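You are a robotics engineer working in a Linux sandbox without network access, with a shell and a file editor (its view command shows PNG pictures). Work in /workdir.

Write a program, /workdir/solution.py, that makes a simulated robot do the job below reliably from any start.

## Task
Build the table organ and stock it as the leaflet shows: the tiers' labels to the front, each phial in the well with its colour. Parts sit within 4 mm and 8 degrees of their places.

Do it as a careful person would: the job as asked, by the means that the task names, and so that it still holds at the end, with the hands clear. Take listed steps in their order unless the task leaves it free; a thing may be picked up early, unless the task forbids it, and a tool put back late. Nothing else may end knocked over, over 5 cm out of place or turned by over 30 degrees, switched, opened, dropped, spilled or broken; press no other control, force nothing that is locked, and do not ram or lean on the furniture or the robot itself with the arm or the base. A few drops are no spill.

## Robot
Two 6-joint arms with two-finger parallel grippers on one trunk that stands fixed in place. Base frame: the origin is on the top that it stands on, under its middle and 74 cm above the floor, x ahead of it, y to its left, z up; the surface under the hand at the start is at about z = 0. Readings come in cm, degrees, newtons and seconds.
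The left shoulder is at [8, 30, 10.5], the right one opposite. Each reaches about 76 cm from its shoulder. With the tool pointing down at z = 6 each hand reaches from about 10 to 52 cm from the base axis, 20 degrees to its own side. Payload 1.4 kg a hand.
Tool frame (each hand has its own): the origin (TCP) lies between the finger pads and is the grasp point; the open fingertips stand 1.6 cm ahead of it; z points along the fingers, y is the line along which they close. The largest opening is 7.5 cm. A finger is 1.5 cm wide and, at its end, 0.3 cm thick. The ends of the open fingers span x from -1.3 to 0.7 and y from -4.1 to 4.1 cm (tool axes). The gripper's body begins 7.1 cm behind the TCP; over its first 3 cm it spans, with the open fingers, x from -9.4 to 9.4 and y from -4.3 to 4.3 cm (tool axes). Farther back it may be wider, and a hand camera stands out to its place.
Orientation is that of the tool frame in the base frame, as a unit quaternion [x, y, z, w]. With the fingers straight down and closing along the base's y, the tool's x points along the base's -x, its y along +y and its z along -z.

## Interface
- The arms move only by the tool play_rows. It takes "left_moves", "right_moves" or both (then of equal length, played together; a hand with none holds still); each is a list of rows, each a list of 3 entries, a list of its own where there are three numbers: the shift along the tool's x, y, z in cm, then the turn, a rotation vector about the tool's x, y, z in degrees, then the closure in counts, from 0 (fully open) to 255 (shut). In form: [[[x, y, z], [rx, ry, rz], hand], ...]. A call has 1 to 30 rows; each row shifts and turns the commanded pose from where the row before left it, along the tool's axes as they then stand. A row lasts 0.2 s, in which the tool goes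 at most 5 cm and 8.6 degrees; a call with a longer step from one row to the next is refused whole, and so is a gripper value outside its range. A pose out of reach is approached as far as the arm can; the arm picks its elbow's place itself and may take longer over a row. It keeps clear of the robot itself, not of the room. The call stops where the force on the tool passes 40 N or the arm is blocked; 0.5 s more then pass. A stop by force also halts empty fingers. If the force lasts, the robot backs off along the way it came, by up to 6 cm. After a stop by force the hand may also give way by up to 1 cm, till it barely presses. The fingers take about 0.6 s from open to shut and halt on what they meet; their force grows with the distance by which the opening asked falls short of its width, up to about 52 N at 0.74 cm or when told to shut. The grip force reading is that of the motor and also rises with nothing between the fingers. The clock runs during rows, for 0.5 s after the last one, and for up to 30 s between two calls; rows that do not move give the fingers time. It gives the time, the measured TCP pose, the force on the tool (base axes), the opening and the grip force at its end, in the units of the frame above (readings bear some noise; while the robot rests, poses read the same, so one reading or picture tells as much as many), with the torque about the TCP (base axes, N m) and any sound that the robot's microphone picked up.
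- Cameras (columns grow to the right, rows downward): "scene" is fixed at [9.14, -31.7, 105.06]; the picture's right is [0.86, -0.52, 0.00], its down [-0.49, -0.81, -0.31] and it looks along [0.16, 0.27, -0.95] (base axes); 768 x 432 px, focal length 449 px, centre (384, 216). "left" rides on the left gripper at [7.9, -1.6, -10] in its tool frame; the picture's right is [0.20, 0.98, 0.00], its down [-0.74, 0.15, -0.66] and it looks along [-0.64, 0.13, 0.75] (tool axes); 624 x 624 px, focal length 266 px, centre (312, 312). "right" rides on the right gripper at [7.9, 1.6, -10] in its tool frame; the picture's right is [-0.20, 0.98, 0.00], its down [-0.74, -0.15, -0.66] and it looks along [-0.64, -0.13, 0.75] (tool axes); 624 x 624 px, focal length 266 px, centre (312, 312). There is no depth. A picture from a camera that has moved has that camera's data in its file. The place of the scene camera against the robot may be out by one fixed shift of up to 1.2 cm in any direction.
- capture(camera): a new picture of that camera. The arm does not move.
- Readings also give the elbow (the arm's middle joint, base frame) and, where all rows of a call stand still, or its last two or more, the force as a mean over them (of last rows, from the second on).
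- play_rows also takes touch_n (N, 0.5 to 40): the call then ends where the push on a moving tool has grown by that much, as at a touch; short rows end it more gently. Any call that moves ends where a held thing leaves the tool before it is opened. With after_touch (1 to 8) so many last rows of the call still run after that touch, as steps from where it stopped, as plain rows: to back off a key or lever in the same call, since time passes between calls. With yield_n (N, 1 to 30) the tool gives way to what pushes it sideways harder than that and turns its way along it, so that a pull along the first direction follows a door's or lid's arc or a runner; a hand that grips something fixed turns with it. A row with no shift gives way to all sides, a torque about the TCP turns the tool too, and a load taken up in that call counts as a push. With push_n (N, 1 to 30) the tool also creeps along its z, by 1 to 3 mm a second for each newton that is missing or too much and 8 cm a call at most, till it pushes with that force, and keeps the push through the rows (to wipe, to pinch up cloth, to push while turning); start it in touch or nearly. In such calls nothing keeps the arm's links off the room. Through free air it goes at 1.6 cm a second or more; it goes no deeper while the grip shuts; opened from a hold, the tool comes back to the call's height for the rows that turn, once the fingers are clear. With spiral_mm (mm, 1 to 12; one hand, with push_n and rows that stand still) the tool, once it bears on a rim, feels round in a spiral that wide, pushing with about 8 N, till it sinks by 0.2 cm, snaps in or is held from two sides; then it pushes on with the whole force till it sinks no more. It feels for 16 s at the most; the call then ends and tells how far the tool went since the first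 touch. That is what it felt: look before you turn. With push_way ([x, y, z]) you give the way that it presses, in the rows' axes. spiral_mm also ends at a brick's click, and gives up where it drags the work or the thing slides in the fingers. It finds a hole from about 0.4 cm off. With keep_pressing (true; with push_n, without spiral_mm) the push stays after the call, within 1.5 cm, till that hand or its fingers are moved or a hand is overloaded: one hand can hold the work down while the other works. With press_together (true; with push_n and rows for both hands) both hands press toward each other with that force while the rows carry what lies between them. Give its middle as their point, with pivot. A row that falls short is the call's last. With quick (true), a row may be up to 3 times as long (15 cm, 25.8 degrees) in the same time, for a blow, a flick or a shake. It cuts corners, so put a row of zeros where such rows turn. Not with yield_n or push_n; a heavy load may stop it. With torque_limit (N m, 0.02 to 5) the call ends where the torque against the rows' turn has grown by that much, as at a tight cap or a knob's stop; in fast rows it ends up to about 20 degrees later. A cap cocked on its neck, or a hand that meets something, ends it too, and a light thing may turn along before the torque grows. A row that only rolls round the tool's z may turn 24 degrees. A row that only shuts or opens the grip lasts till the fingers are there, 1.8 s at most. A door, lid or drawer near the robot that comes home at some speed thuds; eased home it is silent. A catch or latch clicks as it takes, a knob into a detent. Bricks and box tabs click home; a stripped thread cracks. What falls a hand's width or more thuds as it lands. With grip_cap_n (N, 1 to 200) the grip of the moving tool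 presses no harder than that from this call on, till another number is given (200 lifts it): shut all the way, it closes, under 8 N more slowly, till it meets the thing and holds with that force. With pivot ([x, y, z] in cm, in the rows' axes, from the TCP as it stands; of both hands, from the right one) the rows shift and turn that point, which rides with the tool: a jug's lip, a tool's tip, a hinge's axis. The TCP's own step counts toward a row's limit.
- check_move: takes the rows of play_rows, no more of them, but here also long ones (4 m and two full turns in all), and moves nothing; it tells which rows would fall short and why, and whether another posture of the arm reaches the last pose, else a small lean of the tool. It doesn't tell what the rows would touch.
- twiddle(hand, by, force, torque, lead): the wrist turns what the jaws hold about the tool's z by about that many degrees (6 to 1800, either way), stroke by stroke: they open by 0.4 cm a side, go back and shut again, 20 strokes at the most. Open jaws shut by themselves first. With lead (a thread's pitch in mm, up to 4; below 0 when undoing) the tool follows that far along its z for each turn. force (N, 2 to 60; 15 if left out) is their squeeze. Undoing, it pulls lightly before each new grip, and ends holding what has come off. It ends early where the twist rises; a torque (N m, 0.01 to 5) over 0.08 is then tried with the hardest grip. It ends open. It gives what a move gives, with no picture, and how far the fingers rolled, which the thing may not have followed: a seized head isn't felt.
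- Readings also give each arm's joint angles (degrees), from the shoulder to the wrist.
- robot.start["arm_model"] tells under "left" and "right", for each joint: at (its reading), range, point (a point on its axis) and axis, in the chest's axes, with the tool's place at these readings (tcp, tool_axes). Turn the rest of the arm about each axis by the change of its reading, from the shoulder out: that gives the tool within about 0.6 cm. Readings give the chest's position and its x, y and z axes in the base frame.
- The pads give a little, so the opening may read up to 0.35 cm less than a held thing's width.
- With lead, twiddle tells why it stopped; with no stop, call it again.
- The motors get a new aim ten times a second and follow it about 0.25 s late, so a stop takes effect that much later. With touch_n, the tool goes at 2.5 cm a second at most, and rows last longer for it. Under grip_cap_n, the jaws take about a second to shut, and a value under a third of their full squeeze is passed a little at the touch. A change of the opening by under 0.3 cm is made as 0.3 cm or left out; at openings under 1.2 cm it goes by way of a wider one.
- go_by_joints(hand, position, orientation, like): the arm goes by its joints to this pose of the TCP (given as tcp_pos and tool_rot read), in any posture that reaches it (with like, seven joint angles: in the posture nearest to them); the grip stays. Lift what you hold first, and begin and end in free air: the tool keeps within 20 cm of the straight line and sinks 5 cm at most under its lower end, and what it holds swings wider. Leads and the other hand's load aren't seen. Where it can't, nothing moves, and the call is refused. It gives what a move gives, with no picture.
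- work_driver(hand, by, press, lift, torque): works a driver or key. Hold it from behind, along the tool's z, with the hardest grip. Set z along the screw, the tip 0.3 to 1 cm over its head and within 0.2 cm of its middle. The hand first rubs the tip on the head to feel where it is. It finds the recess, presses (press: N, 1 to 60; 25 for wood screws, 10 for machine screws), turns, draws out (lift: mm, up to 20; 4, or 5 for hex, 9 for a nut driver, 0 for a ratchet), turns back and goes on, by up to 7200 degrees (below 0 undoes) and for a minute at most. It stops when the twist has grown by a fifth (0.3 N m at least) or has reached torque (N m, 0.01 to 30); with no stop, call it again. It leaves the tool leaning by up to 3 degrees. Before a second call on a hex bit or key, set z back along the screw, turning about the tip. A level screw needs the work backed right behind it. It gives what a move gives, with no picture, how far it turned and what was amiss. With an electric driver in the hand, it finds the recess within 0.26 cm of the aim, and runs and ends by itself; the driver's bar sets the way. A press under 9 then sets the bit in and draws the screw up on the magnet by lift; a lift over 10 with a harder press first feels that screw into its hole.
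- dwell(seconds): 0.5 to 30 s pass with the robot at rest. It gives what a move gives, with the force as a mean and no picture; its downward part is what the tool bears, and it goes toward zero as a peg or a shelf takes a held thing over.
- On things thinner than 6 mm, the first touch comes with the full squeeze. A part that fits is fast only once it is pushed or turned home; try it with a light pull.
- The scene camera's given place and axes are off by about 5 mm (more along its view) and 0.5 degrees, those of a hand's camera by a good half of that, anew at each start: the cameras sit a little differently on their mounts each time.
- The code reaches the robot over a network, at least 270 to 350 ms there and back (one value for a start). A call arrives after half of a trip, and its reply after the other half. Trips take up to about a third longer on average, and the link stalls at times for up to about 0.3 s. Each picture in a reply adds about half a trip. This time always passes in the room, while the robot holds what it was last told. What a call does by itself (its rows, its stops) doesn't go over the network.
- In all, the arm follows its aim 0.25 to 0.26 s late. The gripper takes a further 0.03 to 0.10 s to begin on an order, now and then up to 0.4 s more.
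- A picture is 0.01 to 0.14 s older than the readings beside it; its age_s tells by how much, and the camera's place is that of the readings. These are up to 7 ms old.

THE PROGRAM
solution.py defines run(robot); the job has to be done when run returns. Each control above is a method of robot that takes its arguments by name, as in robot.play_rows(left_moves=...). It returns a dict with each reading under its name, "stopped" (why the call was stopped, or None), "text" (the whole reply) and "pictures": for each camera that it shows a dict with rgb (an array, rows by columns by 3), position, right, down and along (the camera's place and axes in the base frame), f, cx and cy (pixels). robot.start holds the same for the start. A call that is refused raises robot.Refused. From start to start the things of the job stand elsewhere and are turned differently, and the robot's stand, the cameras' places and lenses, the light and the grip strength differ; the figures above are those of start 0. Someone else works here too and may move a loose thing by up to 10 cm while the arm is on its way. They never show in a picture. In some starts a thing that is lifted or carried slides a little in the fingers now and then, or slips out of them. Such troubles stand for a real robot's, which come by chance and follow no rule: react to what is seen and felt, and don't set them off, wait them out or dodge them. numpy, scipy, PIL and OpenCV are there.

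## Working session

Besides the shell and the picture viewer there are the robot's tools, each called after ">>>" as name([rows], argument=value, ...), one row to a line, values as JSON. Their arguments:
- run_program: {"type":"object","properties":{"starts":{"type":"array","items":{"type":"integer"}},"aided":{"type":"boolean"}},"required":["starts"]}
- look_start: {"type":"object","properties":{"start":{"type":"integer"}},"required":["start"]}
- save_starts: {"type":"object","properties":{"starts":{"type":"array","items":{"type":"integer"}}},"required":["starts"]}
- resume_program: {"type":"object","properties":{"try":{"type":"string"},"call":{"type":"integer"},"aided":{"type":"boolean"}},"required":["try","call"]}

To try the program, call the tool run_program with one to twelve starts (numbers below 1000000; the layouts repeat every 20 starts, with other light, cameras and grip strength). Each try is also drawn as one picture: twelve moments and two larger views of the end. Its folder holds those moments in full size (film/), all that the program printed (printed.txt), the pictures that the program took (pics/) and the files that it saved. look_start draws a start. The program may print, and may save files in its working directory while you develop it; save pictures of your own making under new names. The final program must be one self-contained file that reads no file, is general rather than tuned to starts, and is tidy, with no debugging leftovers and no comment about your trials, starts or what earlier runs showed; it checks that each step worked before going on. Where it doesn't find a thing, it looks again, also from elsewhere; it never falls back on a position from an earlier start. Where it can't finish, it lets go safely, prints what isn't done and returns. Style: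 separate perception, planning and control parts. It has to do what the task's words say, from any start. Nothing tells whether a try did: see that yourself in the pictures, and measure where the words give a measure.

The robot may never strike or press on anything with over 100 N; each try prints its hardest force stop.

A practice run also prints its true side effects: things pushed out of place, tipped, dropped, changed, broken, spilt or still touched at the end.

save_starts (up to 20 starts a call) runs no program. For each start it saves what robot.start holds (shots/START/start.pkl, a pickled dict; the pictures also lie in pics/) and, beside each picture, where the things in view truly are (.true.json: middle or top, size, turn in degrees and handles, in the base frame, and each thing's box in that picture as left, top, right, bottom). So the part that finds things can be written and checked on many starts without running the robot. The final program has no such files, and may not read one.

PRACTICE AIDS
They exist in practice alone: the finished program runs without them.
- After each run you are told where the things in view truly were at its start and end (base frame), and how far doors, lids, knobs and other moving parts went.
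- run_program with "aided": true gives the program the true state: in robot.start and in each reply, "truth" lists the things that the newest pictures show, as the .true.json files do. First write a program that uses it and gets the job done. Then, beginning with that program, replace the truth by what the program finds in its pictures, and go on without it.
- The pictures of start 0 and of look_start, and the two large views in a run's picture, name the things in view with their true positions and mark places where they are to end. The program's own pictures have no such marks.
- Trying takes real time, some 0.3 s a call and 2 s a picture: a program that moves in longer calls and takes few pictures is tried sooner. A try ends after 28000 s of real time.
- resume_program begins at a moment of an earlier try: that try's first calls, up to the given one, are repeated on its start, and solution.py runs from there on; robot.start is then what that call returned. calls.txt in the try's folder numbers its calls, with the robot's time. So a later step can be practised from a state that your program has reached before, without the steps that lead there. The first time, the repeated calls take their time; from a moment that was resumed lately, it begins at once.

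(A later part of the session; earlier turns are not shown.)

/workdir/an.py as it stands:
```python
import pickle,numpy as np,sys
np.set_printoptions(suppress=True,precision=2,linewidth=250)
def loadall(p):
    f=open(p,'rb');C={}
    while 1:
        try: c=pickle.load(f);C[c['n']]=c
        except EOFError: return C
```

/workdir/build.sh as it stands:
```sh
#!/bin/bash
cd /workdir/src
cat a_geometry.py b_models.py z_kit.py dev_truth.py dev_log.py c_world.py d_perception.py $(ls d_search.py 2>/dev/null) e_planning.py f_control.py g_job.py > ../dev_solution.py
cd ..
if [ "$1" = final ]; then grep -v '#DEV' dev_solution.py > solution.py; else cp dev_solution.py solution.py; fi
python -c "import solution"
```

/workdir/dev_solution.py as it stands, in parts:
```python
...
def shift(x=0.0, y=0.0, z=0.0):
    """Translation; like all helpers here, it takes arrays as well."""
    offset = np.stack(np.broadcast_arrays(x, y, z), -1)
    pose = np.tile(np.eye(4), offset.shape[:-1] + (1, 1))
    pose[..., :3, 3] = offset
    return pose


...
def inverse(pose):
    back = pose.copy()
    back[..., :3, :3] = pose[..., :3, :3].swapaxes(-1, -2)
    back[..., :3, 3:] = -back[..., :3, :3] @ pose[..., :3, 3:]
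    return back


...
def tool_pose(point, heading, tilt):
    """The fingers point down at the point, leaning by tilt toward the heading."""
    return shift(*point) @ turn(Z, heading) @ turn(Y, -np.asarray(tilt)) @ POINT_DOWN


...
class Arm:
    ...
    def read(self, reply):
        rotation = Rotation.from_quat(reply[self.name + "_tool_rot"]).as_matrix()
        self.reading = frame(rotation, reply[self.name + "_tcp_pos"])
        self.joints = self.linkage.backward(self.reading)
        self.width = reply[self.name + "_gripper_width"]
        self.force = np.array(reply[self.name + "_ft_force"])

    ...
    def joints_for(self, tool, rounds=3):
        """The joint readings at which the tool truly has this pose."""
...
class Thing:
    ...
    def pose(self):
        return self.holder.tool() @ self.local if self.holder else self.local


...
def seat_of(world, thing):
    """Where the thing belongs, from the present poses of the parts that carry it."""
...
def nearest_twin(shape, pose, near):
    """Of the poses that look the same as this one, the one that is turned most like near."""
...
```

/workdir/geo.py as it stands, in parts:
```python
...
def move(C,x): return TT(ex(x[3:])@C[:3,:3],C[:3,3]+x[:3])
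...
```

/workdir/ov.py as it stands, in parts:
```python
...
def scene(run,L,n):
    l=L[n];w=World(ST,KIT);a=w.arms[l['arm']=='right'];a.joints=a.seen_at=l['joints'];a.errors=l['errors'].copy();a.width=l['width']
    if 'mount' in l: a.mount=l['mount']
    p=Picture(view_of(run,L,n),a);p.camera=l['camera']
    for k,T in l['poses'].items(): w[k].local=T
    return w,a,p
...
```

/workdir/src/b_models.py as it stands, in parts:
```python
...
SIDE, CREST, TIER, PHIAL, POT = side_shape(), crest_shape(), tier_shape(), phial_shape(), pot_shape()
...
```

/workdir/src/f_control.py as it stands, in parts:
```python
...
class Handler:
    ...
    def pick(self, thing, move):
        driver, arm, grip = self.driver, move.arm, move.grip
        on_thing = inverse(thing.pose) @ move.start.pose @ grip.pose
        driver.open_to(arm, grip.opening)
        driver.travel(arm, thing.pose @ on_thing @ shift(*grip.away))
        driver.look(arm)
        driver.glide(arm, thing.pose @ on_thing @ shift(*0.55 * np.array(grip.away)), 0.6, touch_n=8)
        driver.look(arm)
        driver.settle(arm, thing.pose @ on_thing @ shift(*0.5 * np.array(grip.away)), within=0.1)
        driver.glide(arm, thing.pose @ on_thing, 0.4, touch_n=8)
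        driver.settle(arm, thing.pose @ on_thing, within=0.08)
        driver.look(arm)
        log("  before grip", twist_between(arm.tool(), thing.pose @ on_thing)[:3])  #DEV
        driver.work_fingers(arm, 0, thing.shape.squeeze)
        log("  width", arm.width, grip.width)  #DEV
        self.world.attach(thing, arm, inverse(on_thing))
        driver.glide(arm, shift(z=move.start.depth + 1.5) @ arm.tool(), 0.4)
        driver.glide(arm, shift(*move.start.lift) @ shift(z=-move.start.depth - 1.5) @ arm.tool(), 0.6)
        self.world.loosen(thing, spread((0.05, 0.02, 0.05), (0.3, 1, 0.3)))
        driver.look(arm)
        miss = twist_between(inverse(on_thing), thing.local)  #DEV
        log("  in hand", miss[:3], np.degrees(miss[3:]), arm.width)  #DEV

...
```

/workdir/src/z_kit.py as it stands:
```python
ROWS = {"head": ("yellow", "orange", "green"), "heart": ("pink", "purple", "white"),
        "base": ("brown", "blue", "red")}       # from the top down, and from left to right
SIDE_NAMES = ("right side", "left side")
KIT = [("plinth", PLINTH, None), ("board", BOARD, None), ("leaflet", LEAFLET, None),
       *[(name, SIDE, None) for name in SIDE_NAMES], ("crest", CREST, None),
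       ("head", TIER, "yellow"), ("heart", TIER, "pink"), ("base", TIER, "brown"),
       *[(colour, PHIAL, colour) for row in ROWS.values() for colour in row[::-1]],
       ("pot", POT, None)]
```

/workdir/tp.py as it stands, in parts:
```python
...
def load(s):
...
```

```bash
cd /workdir; tail -n +10 runs/008_start0/log.txt
```

```text
 23 MOVE right side right 2.3 1.0 True tilt 45
 25   look r [ 0.06 -0.04 -0.01] [ 0.04 -0.1  -0.16] 
 27   look r [-0.1   0.12 -0.12] [ 0.02 -0.06  0.06] righ:53/242 left:47/203 yell:22/15 whit:25/26 pink:40/69 pot:54/59
 30   look r [-0.04  0.01  0.04] [ 0.   -0.07  0.12] 
 30   before grip [-0.05 -0.04 -0.14]
 31   width 0.94 1.0
 34   look r [-0.02 -0.04 -0.05] [-0.14  0.04  0.01] righ:58/107
 34   in hand [ 0.04 -0.04  0.04] [ 0.14 -0.45  0.07] 0.94
 36   look r [-0.01  0.02 -0.01] [0.11 0.   0.08] righ:59/105
 38   look r [-0.   -0.02  0.02] [-0.03 -0.05  0.03] righ:59/105
 42   hover (0, 0) [-0.35  0.03  2.36 -0.38 -0.03  1.48] [ 0.14  2.97 -0.21] [ 0.1  0.5 -1.1]
 44   entry False [-0.29  0.02  1.52 -0.32 -0.03  0.64] [-0.01  2.97 -0.15] [-0.4  1.3 -0.8]
 45   entry False [ 0.14 -0.07  1.64  0.11  0.04  0.68] [0.04 3.23 0.36] [-0.8 -0.3 -0.3]
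 46   entry False [0.1  0.1  0.74 0.1  0.19 0.63] [0.31 0.39 0.31] [2.3 0.6 0. ]
 47   down True [0.12 0.02 0.03 0.12 0.03 0.17] [ 0.19 -0.48  0.04] [-0.4 -0.4  3.1]
 48   look r [-0.01 -0.02  0.01] [-0.02 -0.04 -0.02] righ:59/83
 48   seated [ 0.08 -0.03  0.07  0.08 -0.02  0.18] [-0.05 -0.34  0.02] [-0.4 -0.4  3.1]
 51   look r [ 0.01 -0.04 -0.02] [-0.09  0.   -0.29] 
 51   placed [ 0.1  -0.03 -0.  ] [-0.24 -0.3  -0.02]
 51 MOVE left side left 1.1 1.0 True tilt 35
 54   look l [-0.    0.08 -0.07] [0.14 0.04 0.11] 
 56   look l [-0.06 -0.08 -0.01] [-0.07 -0.03 -0.11] 
 59   look l [-0.01 -0.01  0.01] [-0.01 -0.02 -0.09] 
 59   before grip [ 0.05  0.01 -0.13]
 60   width 0.94 1.0
 63   look l [-0.01  0.03 -0.02] [ 0.07  0.03 -0.05] left:66/110
 63   in hand [-0.08 -0.02  0.06] [ 0.22 -0.7  -0.18] 0.94
 65   look l [-0.02 -0.03 -0.02] [ 0.02 -0.01  0.03] left:68/111
 67   look l [-0.   -0.01  0.01] [-0.   -0.03  0.  ] left:69/111
 72   hover (0, 0) [-0.36  0.07  2.45 -0.38  0.04  1.55] [-0.25  3.05 -0.12] [ 2.6 -2.  -0.8]
 73   entry False [-0.36  0.05  1.65 -0.39  0.01  0.68] [-0.    3.28 -0.16] [ 0.9 -0.9 -0.5]
 74   entry True [-0.   -0.01  1.5  -0.03  0.01  0.64] [0.3  2.93 0.05] [ 1.5 -2.9 -1. ]
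 75   entry False [ 0.03 -0.11  0.82  0.03 -0.1   0.59] [0.01 0.79 0.04] [ 1.3 -1.9 -0.6]
 76   down True [0.09 0.02 0.05 0.09 0.02 0.22] [-0.42 -0.57 -0.  ] [-0.3 -0.6  2.1]
 77   look l [ 0.01 -0.01  0.01] [-0.01 -0.04  0.01] left:67/111
 77   seated [0.13 0.04 0.04 0.13 0.04 0.28] [-0.18 -0.83 -0.02] [-0.3 -0.6  2.1]
 80   look l [ 0.06  0.05 -0.04] [0.13 0.02 0.19] 
 80   placed [0.09 0.03 0.  ] [ 0.09 -0.52 -0.01]
 80 MOVE crest right 5.0 0.8 True tilt 45
 83   look r [ 0.02 -0.04 -0.01] [-0.06 -0.02  0.02] 
 85   look r [ 0.02  0.02 -0.01] [ 0.06 -0.09  0.06] 
 88   look r [-0.02  0.01 -0.02] [0.01 0.06 0.02] plin:47/148 righ:53/131 base:55/56
 88   before grip [ 0.08 -0.04  0.05]
 89   width 0.72 0.8
 92   look r [-0.   -0.   -0.01] [-0.    0.02 -0.02] cres:55/66
 92   in hand [-0.09 -0.04  0.02] [-0.12  0.11  0.39] 0.7
```

```bash
cd /workdir; cat > d1.py <<'E'
from ov import *
run='runs/008_start0';L=loadall(run+'/looks.pkl')
for n in (80,92):
    w,a,p=scene(run,L,n);a=w.arms[1];a.errors=L[n if n==92 else 51]['errors']
    S=seat_of(w,w['crest']);print(S.pose)
    for tw in CREST.twins:
      for t in (35,40,45,50):
        T=S.pose@tw@tool_pose((0,0,3.4),90,t)
        print(t,a.joints_for(T),a.joints_for(shift(z=3.3)@T),a.joints_for(shift(z=3.3)@T,1))
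E
python d1.py
```

```text
[[ 1.   -0.    0.   42.89]
 [ 0.    1.   -0.   -9.01]
 [-0.    0.    1.   15.32]
 [ 0.    0.    0.    1.  ]]
35 [ 22.69  26.89  58.58  78.79  58.63 -64.91] [ 22.67  31.59  43.06  89.61  58.62 -64.93] [ 22.67  31.54  43.18  89.55  58.6  -64.95]
40 [ 20.83  24.42  63.73  74.64  53.61 -65.55] [ 20.82  28.03  50.34  84.43  53.6  -65.57] [ 20.82  27.99  50.43  84.39  53.59 -65.58]
45 [ 19.01  22.29  68.55  70.56  48.54 -66.  ] [ 18.99  25.11  56.64  79.67  48.53 -66.02] [ 18.99  25.08  56.7   79.65  48.52 -66.04]
50 [ 17.24  20.46  73.14  66.45  43.43 -66.23] [ 17.22  22.64  62.34  75.08  43.43 -66.25] [ 17.22  22.62  62.39  75.06  43.41 -66.27]
35 [ 36.78  56.11  13.76 131.97 118.74 130.15] [ 36.85  53.43  13.76 134.71 118.72 130.22] [ 36.85  53.42  13.76 134.69 118.69 130.19]
40 [ 38.19  57.59  13.76 135.14 121.8  133.47] [ 38.25  54.89  13.76 137.89 121.77 133.53] [ 38.25  54.88  13.76 137.87 121.75 133.5 ]
45 [ 39.49  59.19  13.76 138.54 124.58 137.03] [ 39.54  56.47  13.76 141.3  124.55 137.08] [ 39.55  56.46  13.76 141.28 124.53 137.05]
50 [ 40.68  60.91  13.76 142.17 127.07 140.83] [ 40.73  58.17  13.76 144.96 127.05 140.87] [ 40.73  58.16  13.76 144.93 127.02 140.83]
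[[ 1.   -0.    0.   42.91]
 [ 0.    1.   -0.   -9.03]
 [-0.    0.    1.   15.3 ]
 [ 0.    0.    0.    1.  ]]
35 [ 22.68  26.95  58.42  79.    58.63 -64.97] [ 22.66  31.7   42.82  89.86  58.62 -65.  ] [ 22.66  31.64  42.96  89.79  58.6  -65.01]
40 [ 20.82  24.49  63.57  74.86  53.6  -65.61] [ 20.8   28.12  50.13  84.68  53.6  -65.64] [ 20.81  28.08  50.23  84.63  53.58 -65.65]
45 [ 19.    22.37  68.39  70.8   48.53 -66.07] [ 18.98  25.2   56.44  79.93  48.52 -66.1 ] [ 18.98  25.17  56.51  79.9   48.51 -66.11]
50 [ 17.23  20.53  72.97  66.7   43.42 -66.31] [ 17.21  22.73  62.15  75.34  43.42 -66.34] [ 17.22  22.71  62.21  75.32  43.41 -66.35]
35 [ 36.79  56.06  13.76 131.99 118.82 130.08] [ 36.86  53.38  13.76 134.73 118.79 130.15] [ 36.86  53.38  13.76 134.71 118.77 130.12]
40 [ 38.2   57.54  13.76 135.15 121.88 133.4 ] [ 38.26  54.84  13.76 137.9  121.85 133.46] [ 38.26  54.83  13.76 137.88 121.83 133.44]
45 [ 39.5   59.14  13.76 138.55 124.67 136.96] [ 39.56  56.42  13.76 141.31 124.64 137.01] [ 39.56  56.41  13.76 141.29 124.62 136.98]
50 [ 40.7   60.86  13.76 142.18 127.17 140.76] [ 40.75  58.12  13.76 144.96 127.14 140.8 ] [ 40.75  58.11  13.76 144.94 127.12 140.77]
```

```bash
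cd /workdir; python - <<'E'
s=open('src/f_control.py').read()
s=s.replace("""        on_thing = inverse(thing.pose) @ move.start.pose @ grip.pose
""","""        thing.local = nearest_twin(thing.shape, thing.pose, move.start.pose)
        on_thing = grip.pose
""")
open('src/f_control.py','w').write(s)
E
./build.sh
```

```text
(no output)
```

>>> run_program(starts=[0], aided=true)

```text
start 0: the program crashed; ended at 231 s after 176 calls; force stops 0; side effects: pupil crest is still touched; picture: runs/009_start0/film.png
truly, at the start (base frame, cm): stepped organ side middle [34.5, 5.5, 8.7], turned -90.0 degrees; stepped organ side middle [34.5, 10.0, 8.7], turned -90.0 degrees; organ crest board middle [34.5, -23.5, 3.4], turned 0.0 degrees; base note tier middle [34.5, -37.3, 2.1], turned -180.0 degrees; brown capped phial middle [31.2, 22.0, 4.2], turned -90.0 degrees; blue capped phial middle [37.4, 28.0, 4.2], turned -90.0 degrees; red capped phial middle [24.8, 17.9, 4.2], turned -90.0 degrees; heart note tier middle [34.5, -45.1, 2.1], turned -180.0 degrees; pink capped phial middle [35.7, 16.6, 4.2], turned -45.0 degrees; purple capped phial middle [24.5, 29.3, 4.2], turned 31.0 degrees; white capped phial middle [31.2, 16.0, 4.2], turned -90.0 degrees; head note tier middle [34.5, -29.5, 2.1], turned -180.0 degrees; yellow capped phial middle [37.4, 22.0, 4.2], turned -90.0 degrees; orange capped phial middle [25.0, 22.0, 4.2], turned -90.0 degrees; green capped phial middle [31.2, 28.0, 4.2], turned -90.0 degrees; china blotter pot middle [46.3, 20.1, 4.3], turned 162.0 degrees
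truly, at the end (base frame, cm): stepped organ side middle [35.5, -17.8, 10.3], turned -90.0 degrees; stepped organ side middle [35.5, -0.2, 10.3], turned -90.0 degrees; organ crest board middle [42.7, -9.0, 20.5], turned 90.0 degrees; base note tier middle [34.5, -37.3, 2.1], turned 180.0 degrees; brown capped phial middle [31.2, 22.0, 4.2], turned -90.0 degrees; blue capped phial middle [37.4, 28.0, 4.2], turned -90.0 degrees; red capped phial middle [24.8, 17.9, 4.2], turned -90.0 degrees; heart note tier middle [34.5, -45.1, 2.1], turned 180.0 degrees; pink capped phial middle [35.7, 16.6, 4.2], turned -45.0 degrees; purple capped phial middle [24.5, 29.3, 4.2], turned 31.0 degrees; white capped phial middle [31.2, 16.0, 4.2], turned -90.0 degrees; head note tier middle [34.5, -29.5, 2.1], turned 180.0 degrees; yellow capped phial middle [37.4, 22.0, 4.2], turned -90.0 degrees; orange capped phial middle [25.0, 22.0, 4.2], turned -90.0 degrees; green capped phial middle [31.2, 28.0, 4.2], turned -90.0 degrees; china blotter pot middle [46.3, 20.1, 4.3], turned 162.0 degrees
Traceback (most recent call last):
  File "solution.py", line 1382, in run
    handler.place(thing, move)
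    ~~~~~~~~~~~~~^^^^^^^^^^^^^
  File "solution.py", line 1336, in place
    raise Trouble("it doesn't go in")
<run_path>.Trouble: it doesn't go in
```

```bash
cd /workdir; awk '/MOVE crest/{p=1} p' runs/009_start0/log.txt; grep -E "placed|seated" runs/009_start0/log.txt
```

```text
105 MOVE crest right 4.8 0.8 True tilt 45
108   look r [ 0.01 -0.01  0.02] [ 0.04 -0.05  0.01] 
110   look r [-0.   -0.01 -0.03] [-0.01 -0.03 -0.01] 
113   look r [0.01 0.03 0.01] [ 0.02 -0.05  0.09] plin:46/147 righ:54/134 base:49/86
113   before grip [ 0.02  0.   -0.09]
114   width 0.72 0.8
117   look r [-0.04  0.   -0.03] [0.01 0.12 0.02] cres:56/70
117   in hand [-0.04 -0.02  0.01] [ 0.11 -0.32  0.25] 0.7
119   look r [-0.04 -0.02  0.06] [ 0.04 -0.1  -0.01] boar:54/55 cres:51/69
121   look r [-0.   -0.05  0.01] [-0.05 -0.05  0.01] boar:51/46 cres:57/69
124   hover (0, 0) [ 0.05 -0.01  2.76  0.02 -0.01  2.82] [ 0.2  -0.02  0.08] [-1.   0.4 -1.9]
125   entry True [ 0.01  0.06  2.64 -0.03  0.06  2.68] [0.12 0.05 0.12] [-0.4  0.1 -1.6]
127   look r [-0.03  0.01  0.01] [0.06 0.07 0.02] boar:52/44 cres:61/69
129   hover (0, 0) [-0.05  0.02  2.69  0.03  0.02  2.64] [-0.16  0.05 -0.27] [2.2 0.5 0.2]
130   entry True [-0.   -0.06  2.64  0.1  -0.06  2.56] [-0.26  0.15 -0.31] [-0.5 -0.1 -1.6]
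132   look r [-0.02  0.03  0.02] [0.05 0.05 0.12] boar:51/64 cres:60/67
137   hover (0.13, 0) [0.17 0.04 2.87 0.23 0.04 2.84] [-0.1  -0.1  -0.18] [-1.6 -0.6 -1.7]
138   entry True [ 0.11 -0.07  2.63  0.24 -0.07  2.64] [ 0.01 -0.08 -0.43] [-0.1 -0.1  1.6]
140   look r [ 0.03 -0.02  0.01] [-0.05 -0.09 -0.03] cres:60/68
142   hover (-0.13, 0) [-0.14 -0.05  2.76 -0.13 -0.05  2.75] [-0.03  0.33 -0.03] [1.4 0.9 0.9]
143   entry True [-0.14 -0.11  2.69 -0.07 -0.11  2.7 ] [ 0.05 -0.19 -0.24] [1.8 0.8 2.7]
145   look r [ 0.03 -0.01  0.03] [ 0.03 -0.11 -0.09] boar:53/45 cres:60/68
150   hover (0, 0.13) [-0.05  0.21  2.86 -0.05  0.21  2.89] [ 0.1   0.28 -0.01] [-1.5  0.2 -2.4]
151   entry True [-0.07  0.16  2.69 -0.02  0.16  2.66] [-0.08  0.52 -0.17] [-4.  -0.4 -3.4]
153   look r [ 0.   -0.02 -0.03] [-0.08  0.04 -0.06] boar:52/44 cres:60/69
158   hover (0, -0.13) [ 0.12 -0.06  2.75  0.11 -0.06  2.84] [ 0.31 -0.28  0.02] [-1.7 -0.3 -1.3]
159   entry True [ 0.07 -0.17  2.64  0.07 -0.17  2.69] [ 0.16  0.07 -0.01] [-2.4  0.3 -1.3]
161   look r [-0.05  0.03  0.01] [0.07 0.09 0.06] boar:51/44 cres:58/70
166   hover (0.25, 0) [ 0.35 -0.1   2.7   0.35 -0.1   2.69] [-0.04  0.05 -0.01] [3.4 0.3 2.1]
167   entry True [ 0.3  -0.03  2.66  0.29 -0.03  2.7 ] [ 0.14 -0.49  0.04] [-1.4  0.4 -1.3]
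169   look r [ 0.   -0.02 -0.  ] [-0.07  0.    0.02] cres:60/66
174   hover (-0.25, 0) [-0.27 -0.03  2.67 -0.25 -0.03  2.71] [ 0.13 -0.04 -0.07] [2.5 1.4 1. ]
175   entry True [-0.3  -0.07  2.65 -0.25 -0.07  2.63] [-0.05 -0.   -0.14] [-2.8 -0.5 -2.2]
 47   seated [0.09 0.02 0.1  0.09 0.02 0.19] [-0.2  -0.31  0.  ] [-0.1  0.9 -0.7]
 50   placed [ 0.1  -0.02  0.  ] [-0.37 -0.21  0.09]
102   seated [0.28 0.02 0.06 0.28 0.08 0.3 ] [ 0.54 -0.8   0.21] [-1.7  2.2 -0.1]
105   placed [0.11 0.01 0.  ] [ 0.44 -0.63 -0.07]
```

```bash
cd /workdir; python ov.py 009 1.7 2 r127 127 r119 r169; python - <<'E'
from an import *
C=loadall('runs/009_start0/calls.pkl')
for n in range(120,132):
    if n in C:
        c=C[n];r=c['reply'];t=[t for t in r['truth'] if 'crest' in t['name']]
        print(n,len(c['poses'])-1,c['options'],r['right_tcp_pos'],c['poses'][-1][:3,3],r['right_ft_force'],[(x['centre'],x['foot_top_z'],x['yaw'],x['tilt']) for x in t],(r['stopped'] or '')[:200])
E
```

```text
120 1 {'touch_n': 8} [43.14, -8.84, 21.57] [43.16 -8.8  21.65] [-3.0, -0.6, -2.4] [([42.9, -9.2, 20.4], [18.1, 22.7], 90.0, 1)] 
122 1 {} [43.18, -8.76, 21.4] [43.16 -8.77 21.31] [-0.6, -0.2, 0.2] [([43.0, -9.1, 20.3], [18.0, 22.6], 90.0, 1)] 
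123 1 {} [43.13, -8.74, 21.21] [43.17 -8.76 21.27] [2.4, 0.3, 1.9] [([42.9, -9.0, 20.0], [17.8, 22.3], 90.0, 0)] 
124 1 {} [43.2, -8.77, 21.28] [43.16 -8.75 21.23] [-1.0, 0.4, -1.9] [([42.9, -9.0, 20.1], [17.9, 22.4], 90.0, 0)] 
125 8 {'touch_n': 4} [43.16, -8.7, 21.15] [43.17 -8.75 20.49] [-0.4, 0.1, -1.6] [([42.9, -9.0, 20.0], [17.8, 22.2], 90.0, 0)] stopped in row 3 (right hand): the force on the tool changed by as much as was asked; the commanded pose now lies on the row's line, as far along as the tool got
126 2 {} [43.14, -8.72, 21.56] [43.16 -8.7  21.56] [-1.6, -0.8, -1.9] [([42.9, -9.0, 20.4], [18.2, 22.7], 90.0, 0)] 
128 1 {} [43.1, -8.72, 21.34] [43.19 -8.75 21.31] [1.6, -0.2, 1.2] [([42.9, -9.0, 20.2], [18.0, 22.4], 90.0, 0)] 
129 1 {} [43.2, -8.73, 21.16] [43.18 -8.75 21.26] [2.2, 0.5, 0.2] [([42.9, -8.9, 20.0], [17.8, 22.2], 90.0, 0)] 
130 7 {'touch_n': 4} [43.26, -8.8, 21.1] [43.2  -8.75 20.5 ] [-0.5, -0.1, -1.6] [([42.9, -9.0, 20.0], [17.7, 22.2], 90.0, 0)] stopped in row 2 (right hand): the force on the tool changed by as much as was asked; the commanded pose now lies on the row's line, as far along as the tool got
131 2 {} [43.32, -8.8, 21.64] [43.26 -8.8  21.59] [0.2, -0.8, -0.6] [([43.0, -8.9, 20.5], [18.3, 22.7], 90.0, 0)] 
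```

View /workdir/v/a.png

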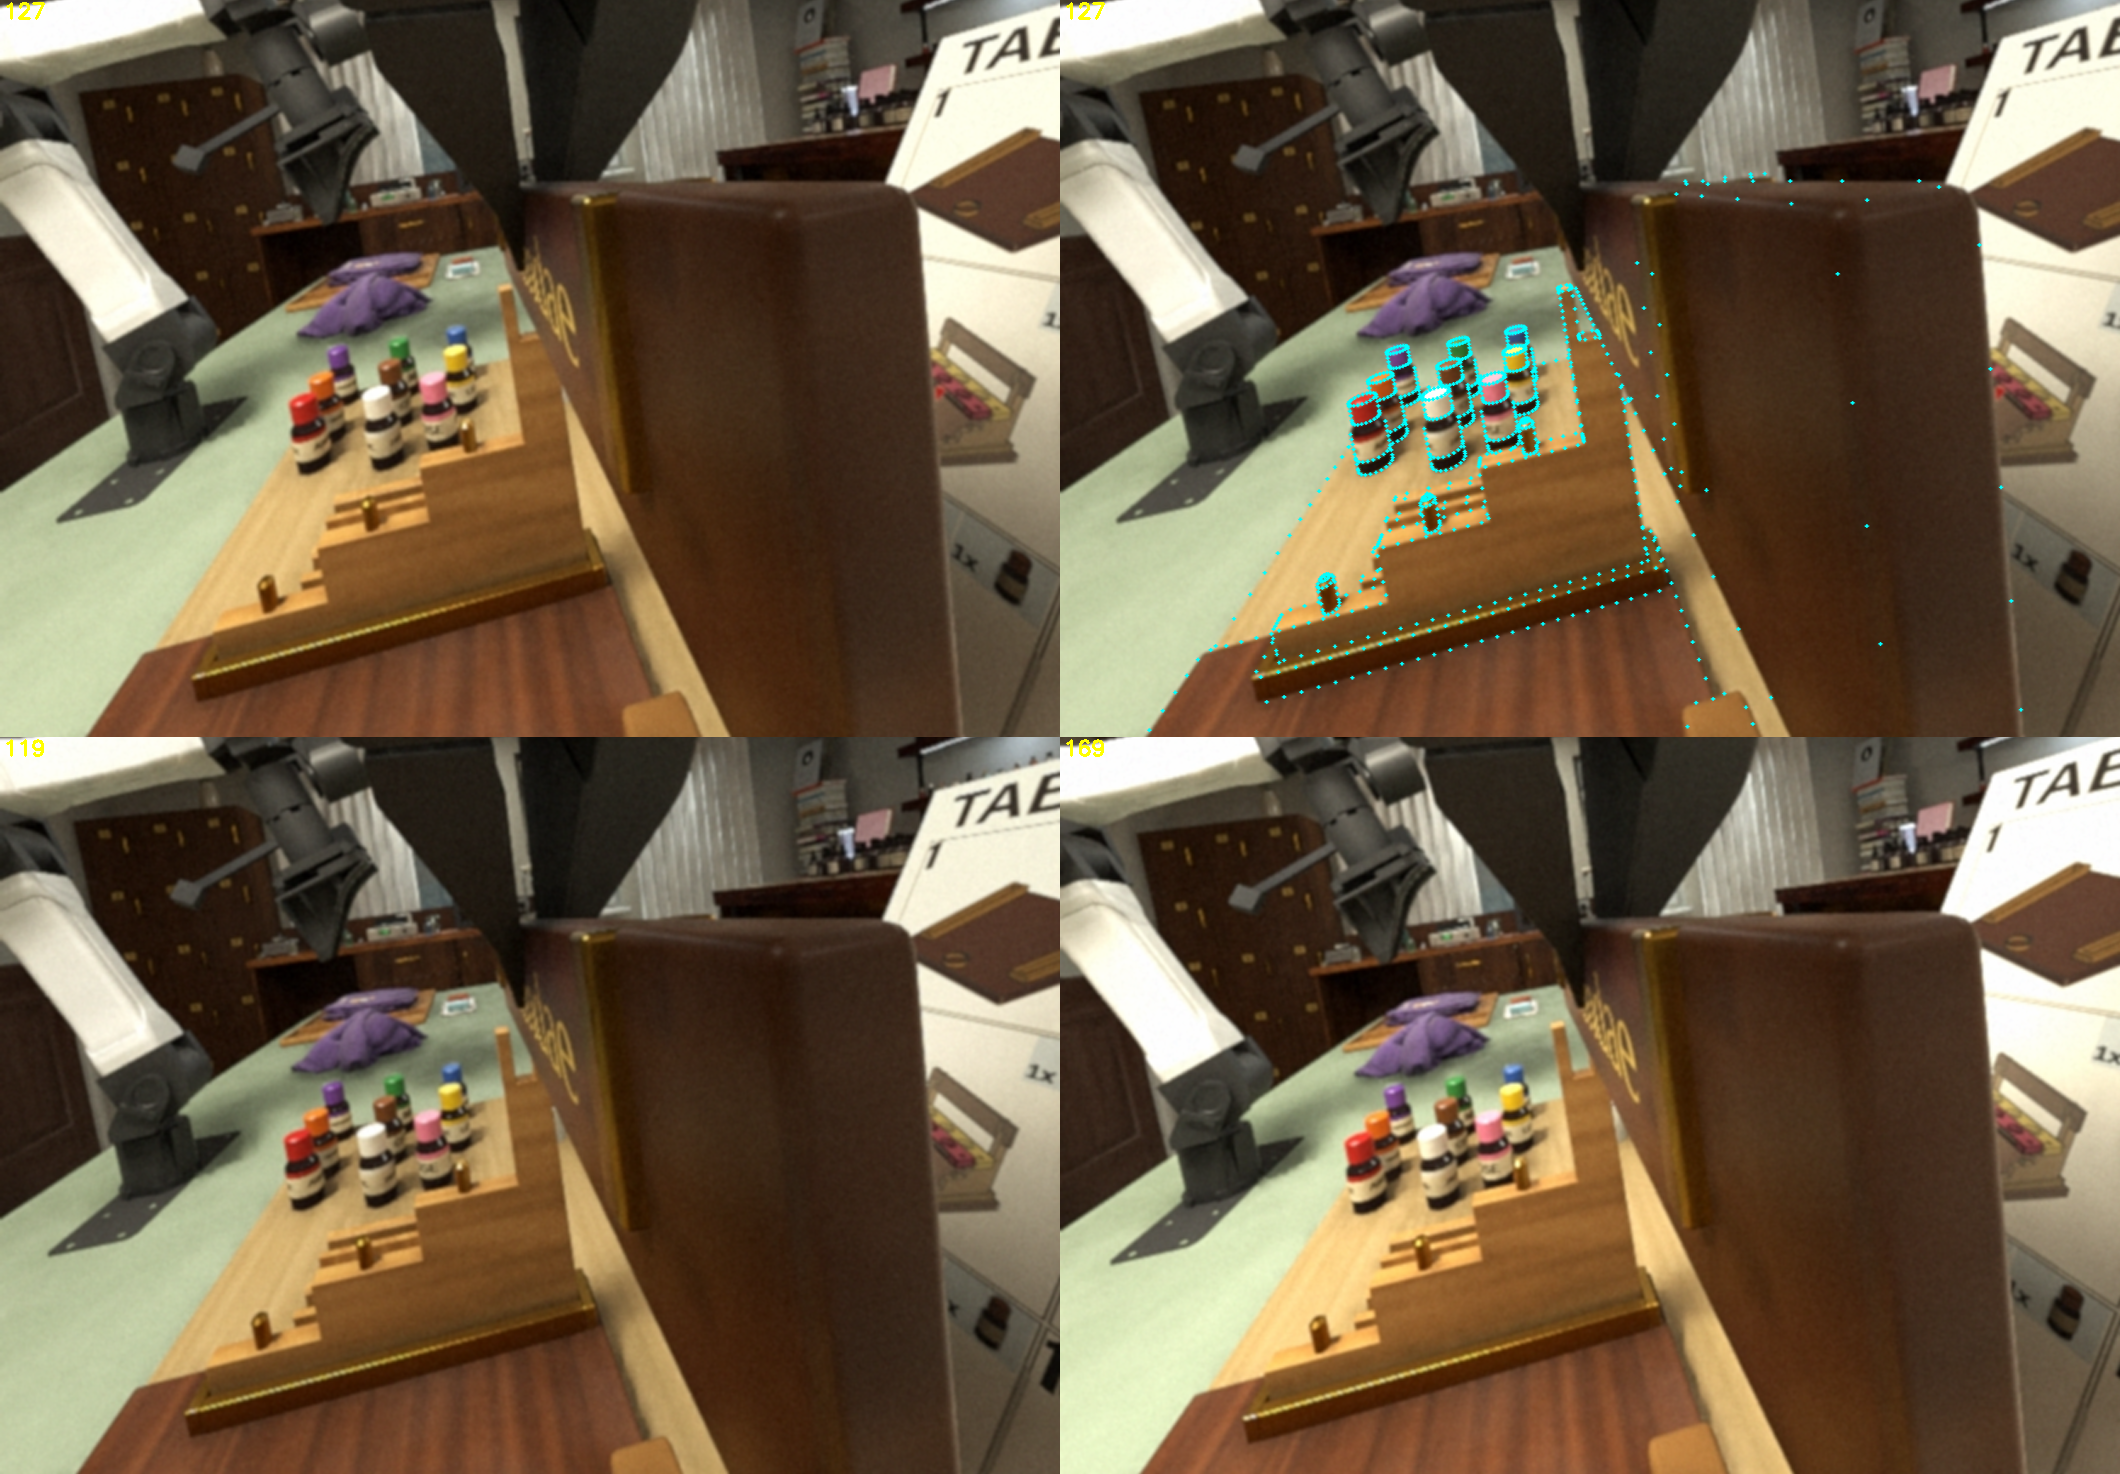

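```bash
cd /workdir; sed -n '/MOVE left side/,/MOVE crest/p' runs/009_start0/log.txt | grep -v look; sed -n '100,108p' runs/009_start0/calls.txt | cut -c1-200; python - <<'E'
import pickle
print(pickle.load(open('shots/0/start.pkl','rb')).keys())
from an import *
C=loadall('runs/009_start0/calls.pkl');print(C[125]['reply']['text']);print(C[125]['reply']['truth'][:3])
E
```

```text
 50 MOVE left side left 1.1 1.0 True tilt 35
 62   before grip [ 0.03 -0.12  0.11]
 63   width 0.94 1.0
 66   in hand [-0.1  -0.02 -0.13] [ 0.47 -0.52 -0.06] 0.94
 75   hover (0, 0) [-0.33 -0.08  2.43 -0.36 -0.06  1.48] [-0.21  3.23  0.09] [-0.6  0.2 -1.4]
 76   entry True [-0.3   0.02  1.75 -0.33  0.03  0.87] [0.05 2.99 0.05] [-2.2  2.5 -2. ]
 78   entry False [0.18 0.13 1.47 0.16 0.04 0.62] [ 0.14  2.87 -0.29] [-0.8  0.4 -0.9]
 79   entry True [-0.02  0.09  1.27 -0.04 -0.08  0.46] [-0.    2.76 -0.58] [-0.8  1.  -0.8]
 84   hover (0, 0) [-0.36  0.    2.36 -0.39 -0.01  1.49] [ 0.01  2.94 -0.03] [-0.6  0.9 -0.8]
 85   entry False [-0.34  0.02  1.66 -0.36  0.01  0.79] [ 0.    2.94 -0.03] [ 0.8 -0.1 -0.9]
 86   entry True [-0.21 -0.03  1.69 -0.24 -0.    0.78] [-0.03  3.09  0.08] [-1.4  1.4 -1.6]
 87   entry True [-0.17 -0.01  1.06 -0.17 -0.07  0.72] [-0.12  1.16 -0.23] [ 1.3 -0.5  2.4]
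 94   hover (0.13, 0) [-0.19 -0.06  2.37 -0.22 -0.    1.39] [0.05 3.3  0.18] [-0.4 -1.1  0. ]
 96   entry False [-0.13 -0.02  1.53 -0.16  0.03  0.65] [0.06 2.94 0.17] [ 0.8 -1.8 -1.7]
 97   entry True [-0.01  0.1   1.46 -0.04  0.11  0.62] [0.35 2.84 0.02] [ 2.1 -3.3 -1. ]
 98   entry False [ 0.1  -0.03  0.72  0.1  -0.06  0.62] [-0.24  0.32 -0.1 ] [ 3.7 -2.9 -0.8]
 99   down True [0.18 0.08 0.23 0.18 0.05 0.24] [ 0.13 -0.04 -0.12] [-2.2  2.3 -1.1]
100   down True [0.24 0.11 0.13 0.24 0.08 0.25] [ 0.25 -0.39 -0.08] [-1.2 -1.3  2.8]
101   down True [0.23 0.05 0.07 0.23 0.06 0.23] [-0.14 -0.55  0.03] [-1.7  2.2 -0.1]
102   seated [0.28 0.02 0.06 0.28 0.08 0.3 ] [ 0.54 -0.8   0.21] [-1.7  2.2 -0.1]
105   placed [0.11 0.01 0.  ] [ 0.44 -0.63 -0.07]
105 MOVE crest right 4.8 0.8 True tilt 45
100 140.1 s play_rows
101 142.0 s play_rows
102 142.3 s capture
103 143.9 s play_rows
104 146.7 s play_rows
105 147.0 s capture
106 151.6 s play_rows
107 154.6 s play_rows
108 155.0 s capture
dict_keys(['stopped', 'text', 't', 'left_tcp_pos', 'left_tool_rot', 'left_ft_force', 'left_torque', 'left_gripper_width', 'left_grip_force', 'left_joint angles', 'left_elbow', 'right_tcp_pos', 'right_tool_rot', 'right_ft_force', 'right_torque', 'right_gripper_width', 'right_grip_force', 'right_joint angles', 'right_elbow', 'chest position', 'chest axes', 'pictures', 'arm_model'])
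t: 178.3
left_tcp_pos: [25.11, 33.16, 22.17]
left_tool_rot: [-0.026, 0.984, 0.009, 0.176]
left_ft_force: [-0.5, -0.2, -0.7]
left_torque: [-0.03, 0.01, 0.0]
left_gripper_width: 2.53
left_grip_force: 0.0
left_joint angles: [-9.5, -21.0, 0.0, 98.7, 82.1, 88.2, -6.2]
left_elbow: [-1.41, 28.8, 35.11]
right_tcp_pos: [43.16, -8.7, 21.15]
right_tool_rot: [0.665, -0.645, -0.262, -0.271]
right_ft_force: [-0.4, 0.1, -1.6]
right_torque: [0.0, 0.01, -0.03]
right_gripper_width: 0.7
right_grip_force: 51.7
right_joint angles: [19.1, 25.3, 0.0, 58.1, 78.9, 48.7, -66.0]
right_elbow: [18.49, -25.7, 34.41]
right joints allow a turn about the tool's z of: [190.0, -50.0]
chest position: [-0.01, -0.01, 10.49]
chest axes: [[1.0, 0.0, 0.0], [0.0, 1.0, 0.0], [0.0, 0.0, 1.0]]
stopped in row 3 (right hand): the force on the tool changed by as much as was asked; the commanded pose now lies on the row's line, as far along as the tool got
[{'name': 'stepped organ side', 'centre': [35.5, -17.8, 10.3], 'size': [1.0, 17.0, 15.0], 'yaw': -90.0, 'tilt': 0, 'foot_top_z': [2.8, 17.8]}, {'name': 'stepped organ side', 'centre': [35.5, -0.2, 10.3], 'size': [1.0, 17.0, 15.0], 'yaw': -90.0, 'tilt': 0, 'foot_top_z': [2.8, 17.8]}, {'name': 'organ crest board', 'centre': [42.9, -9.0, 20.0], 'size': [20.8, 1.4, 4.4], 'yaw': 90.0, 'tilt': 0, 'foot_top_z': [17.8, 22.2]}]
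```

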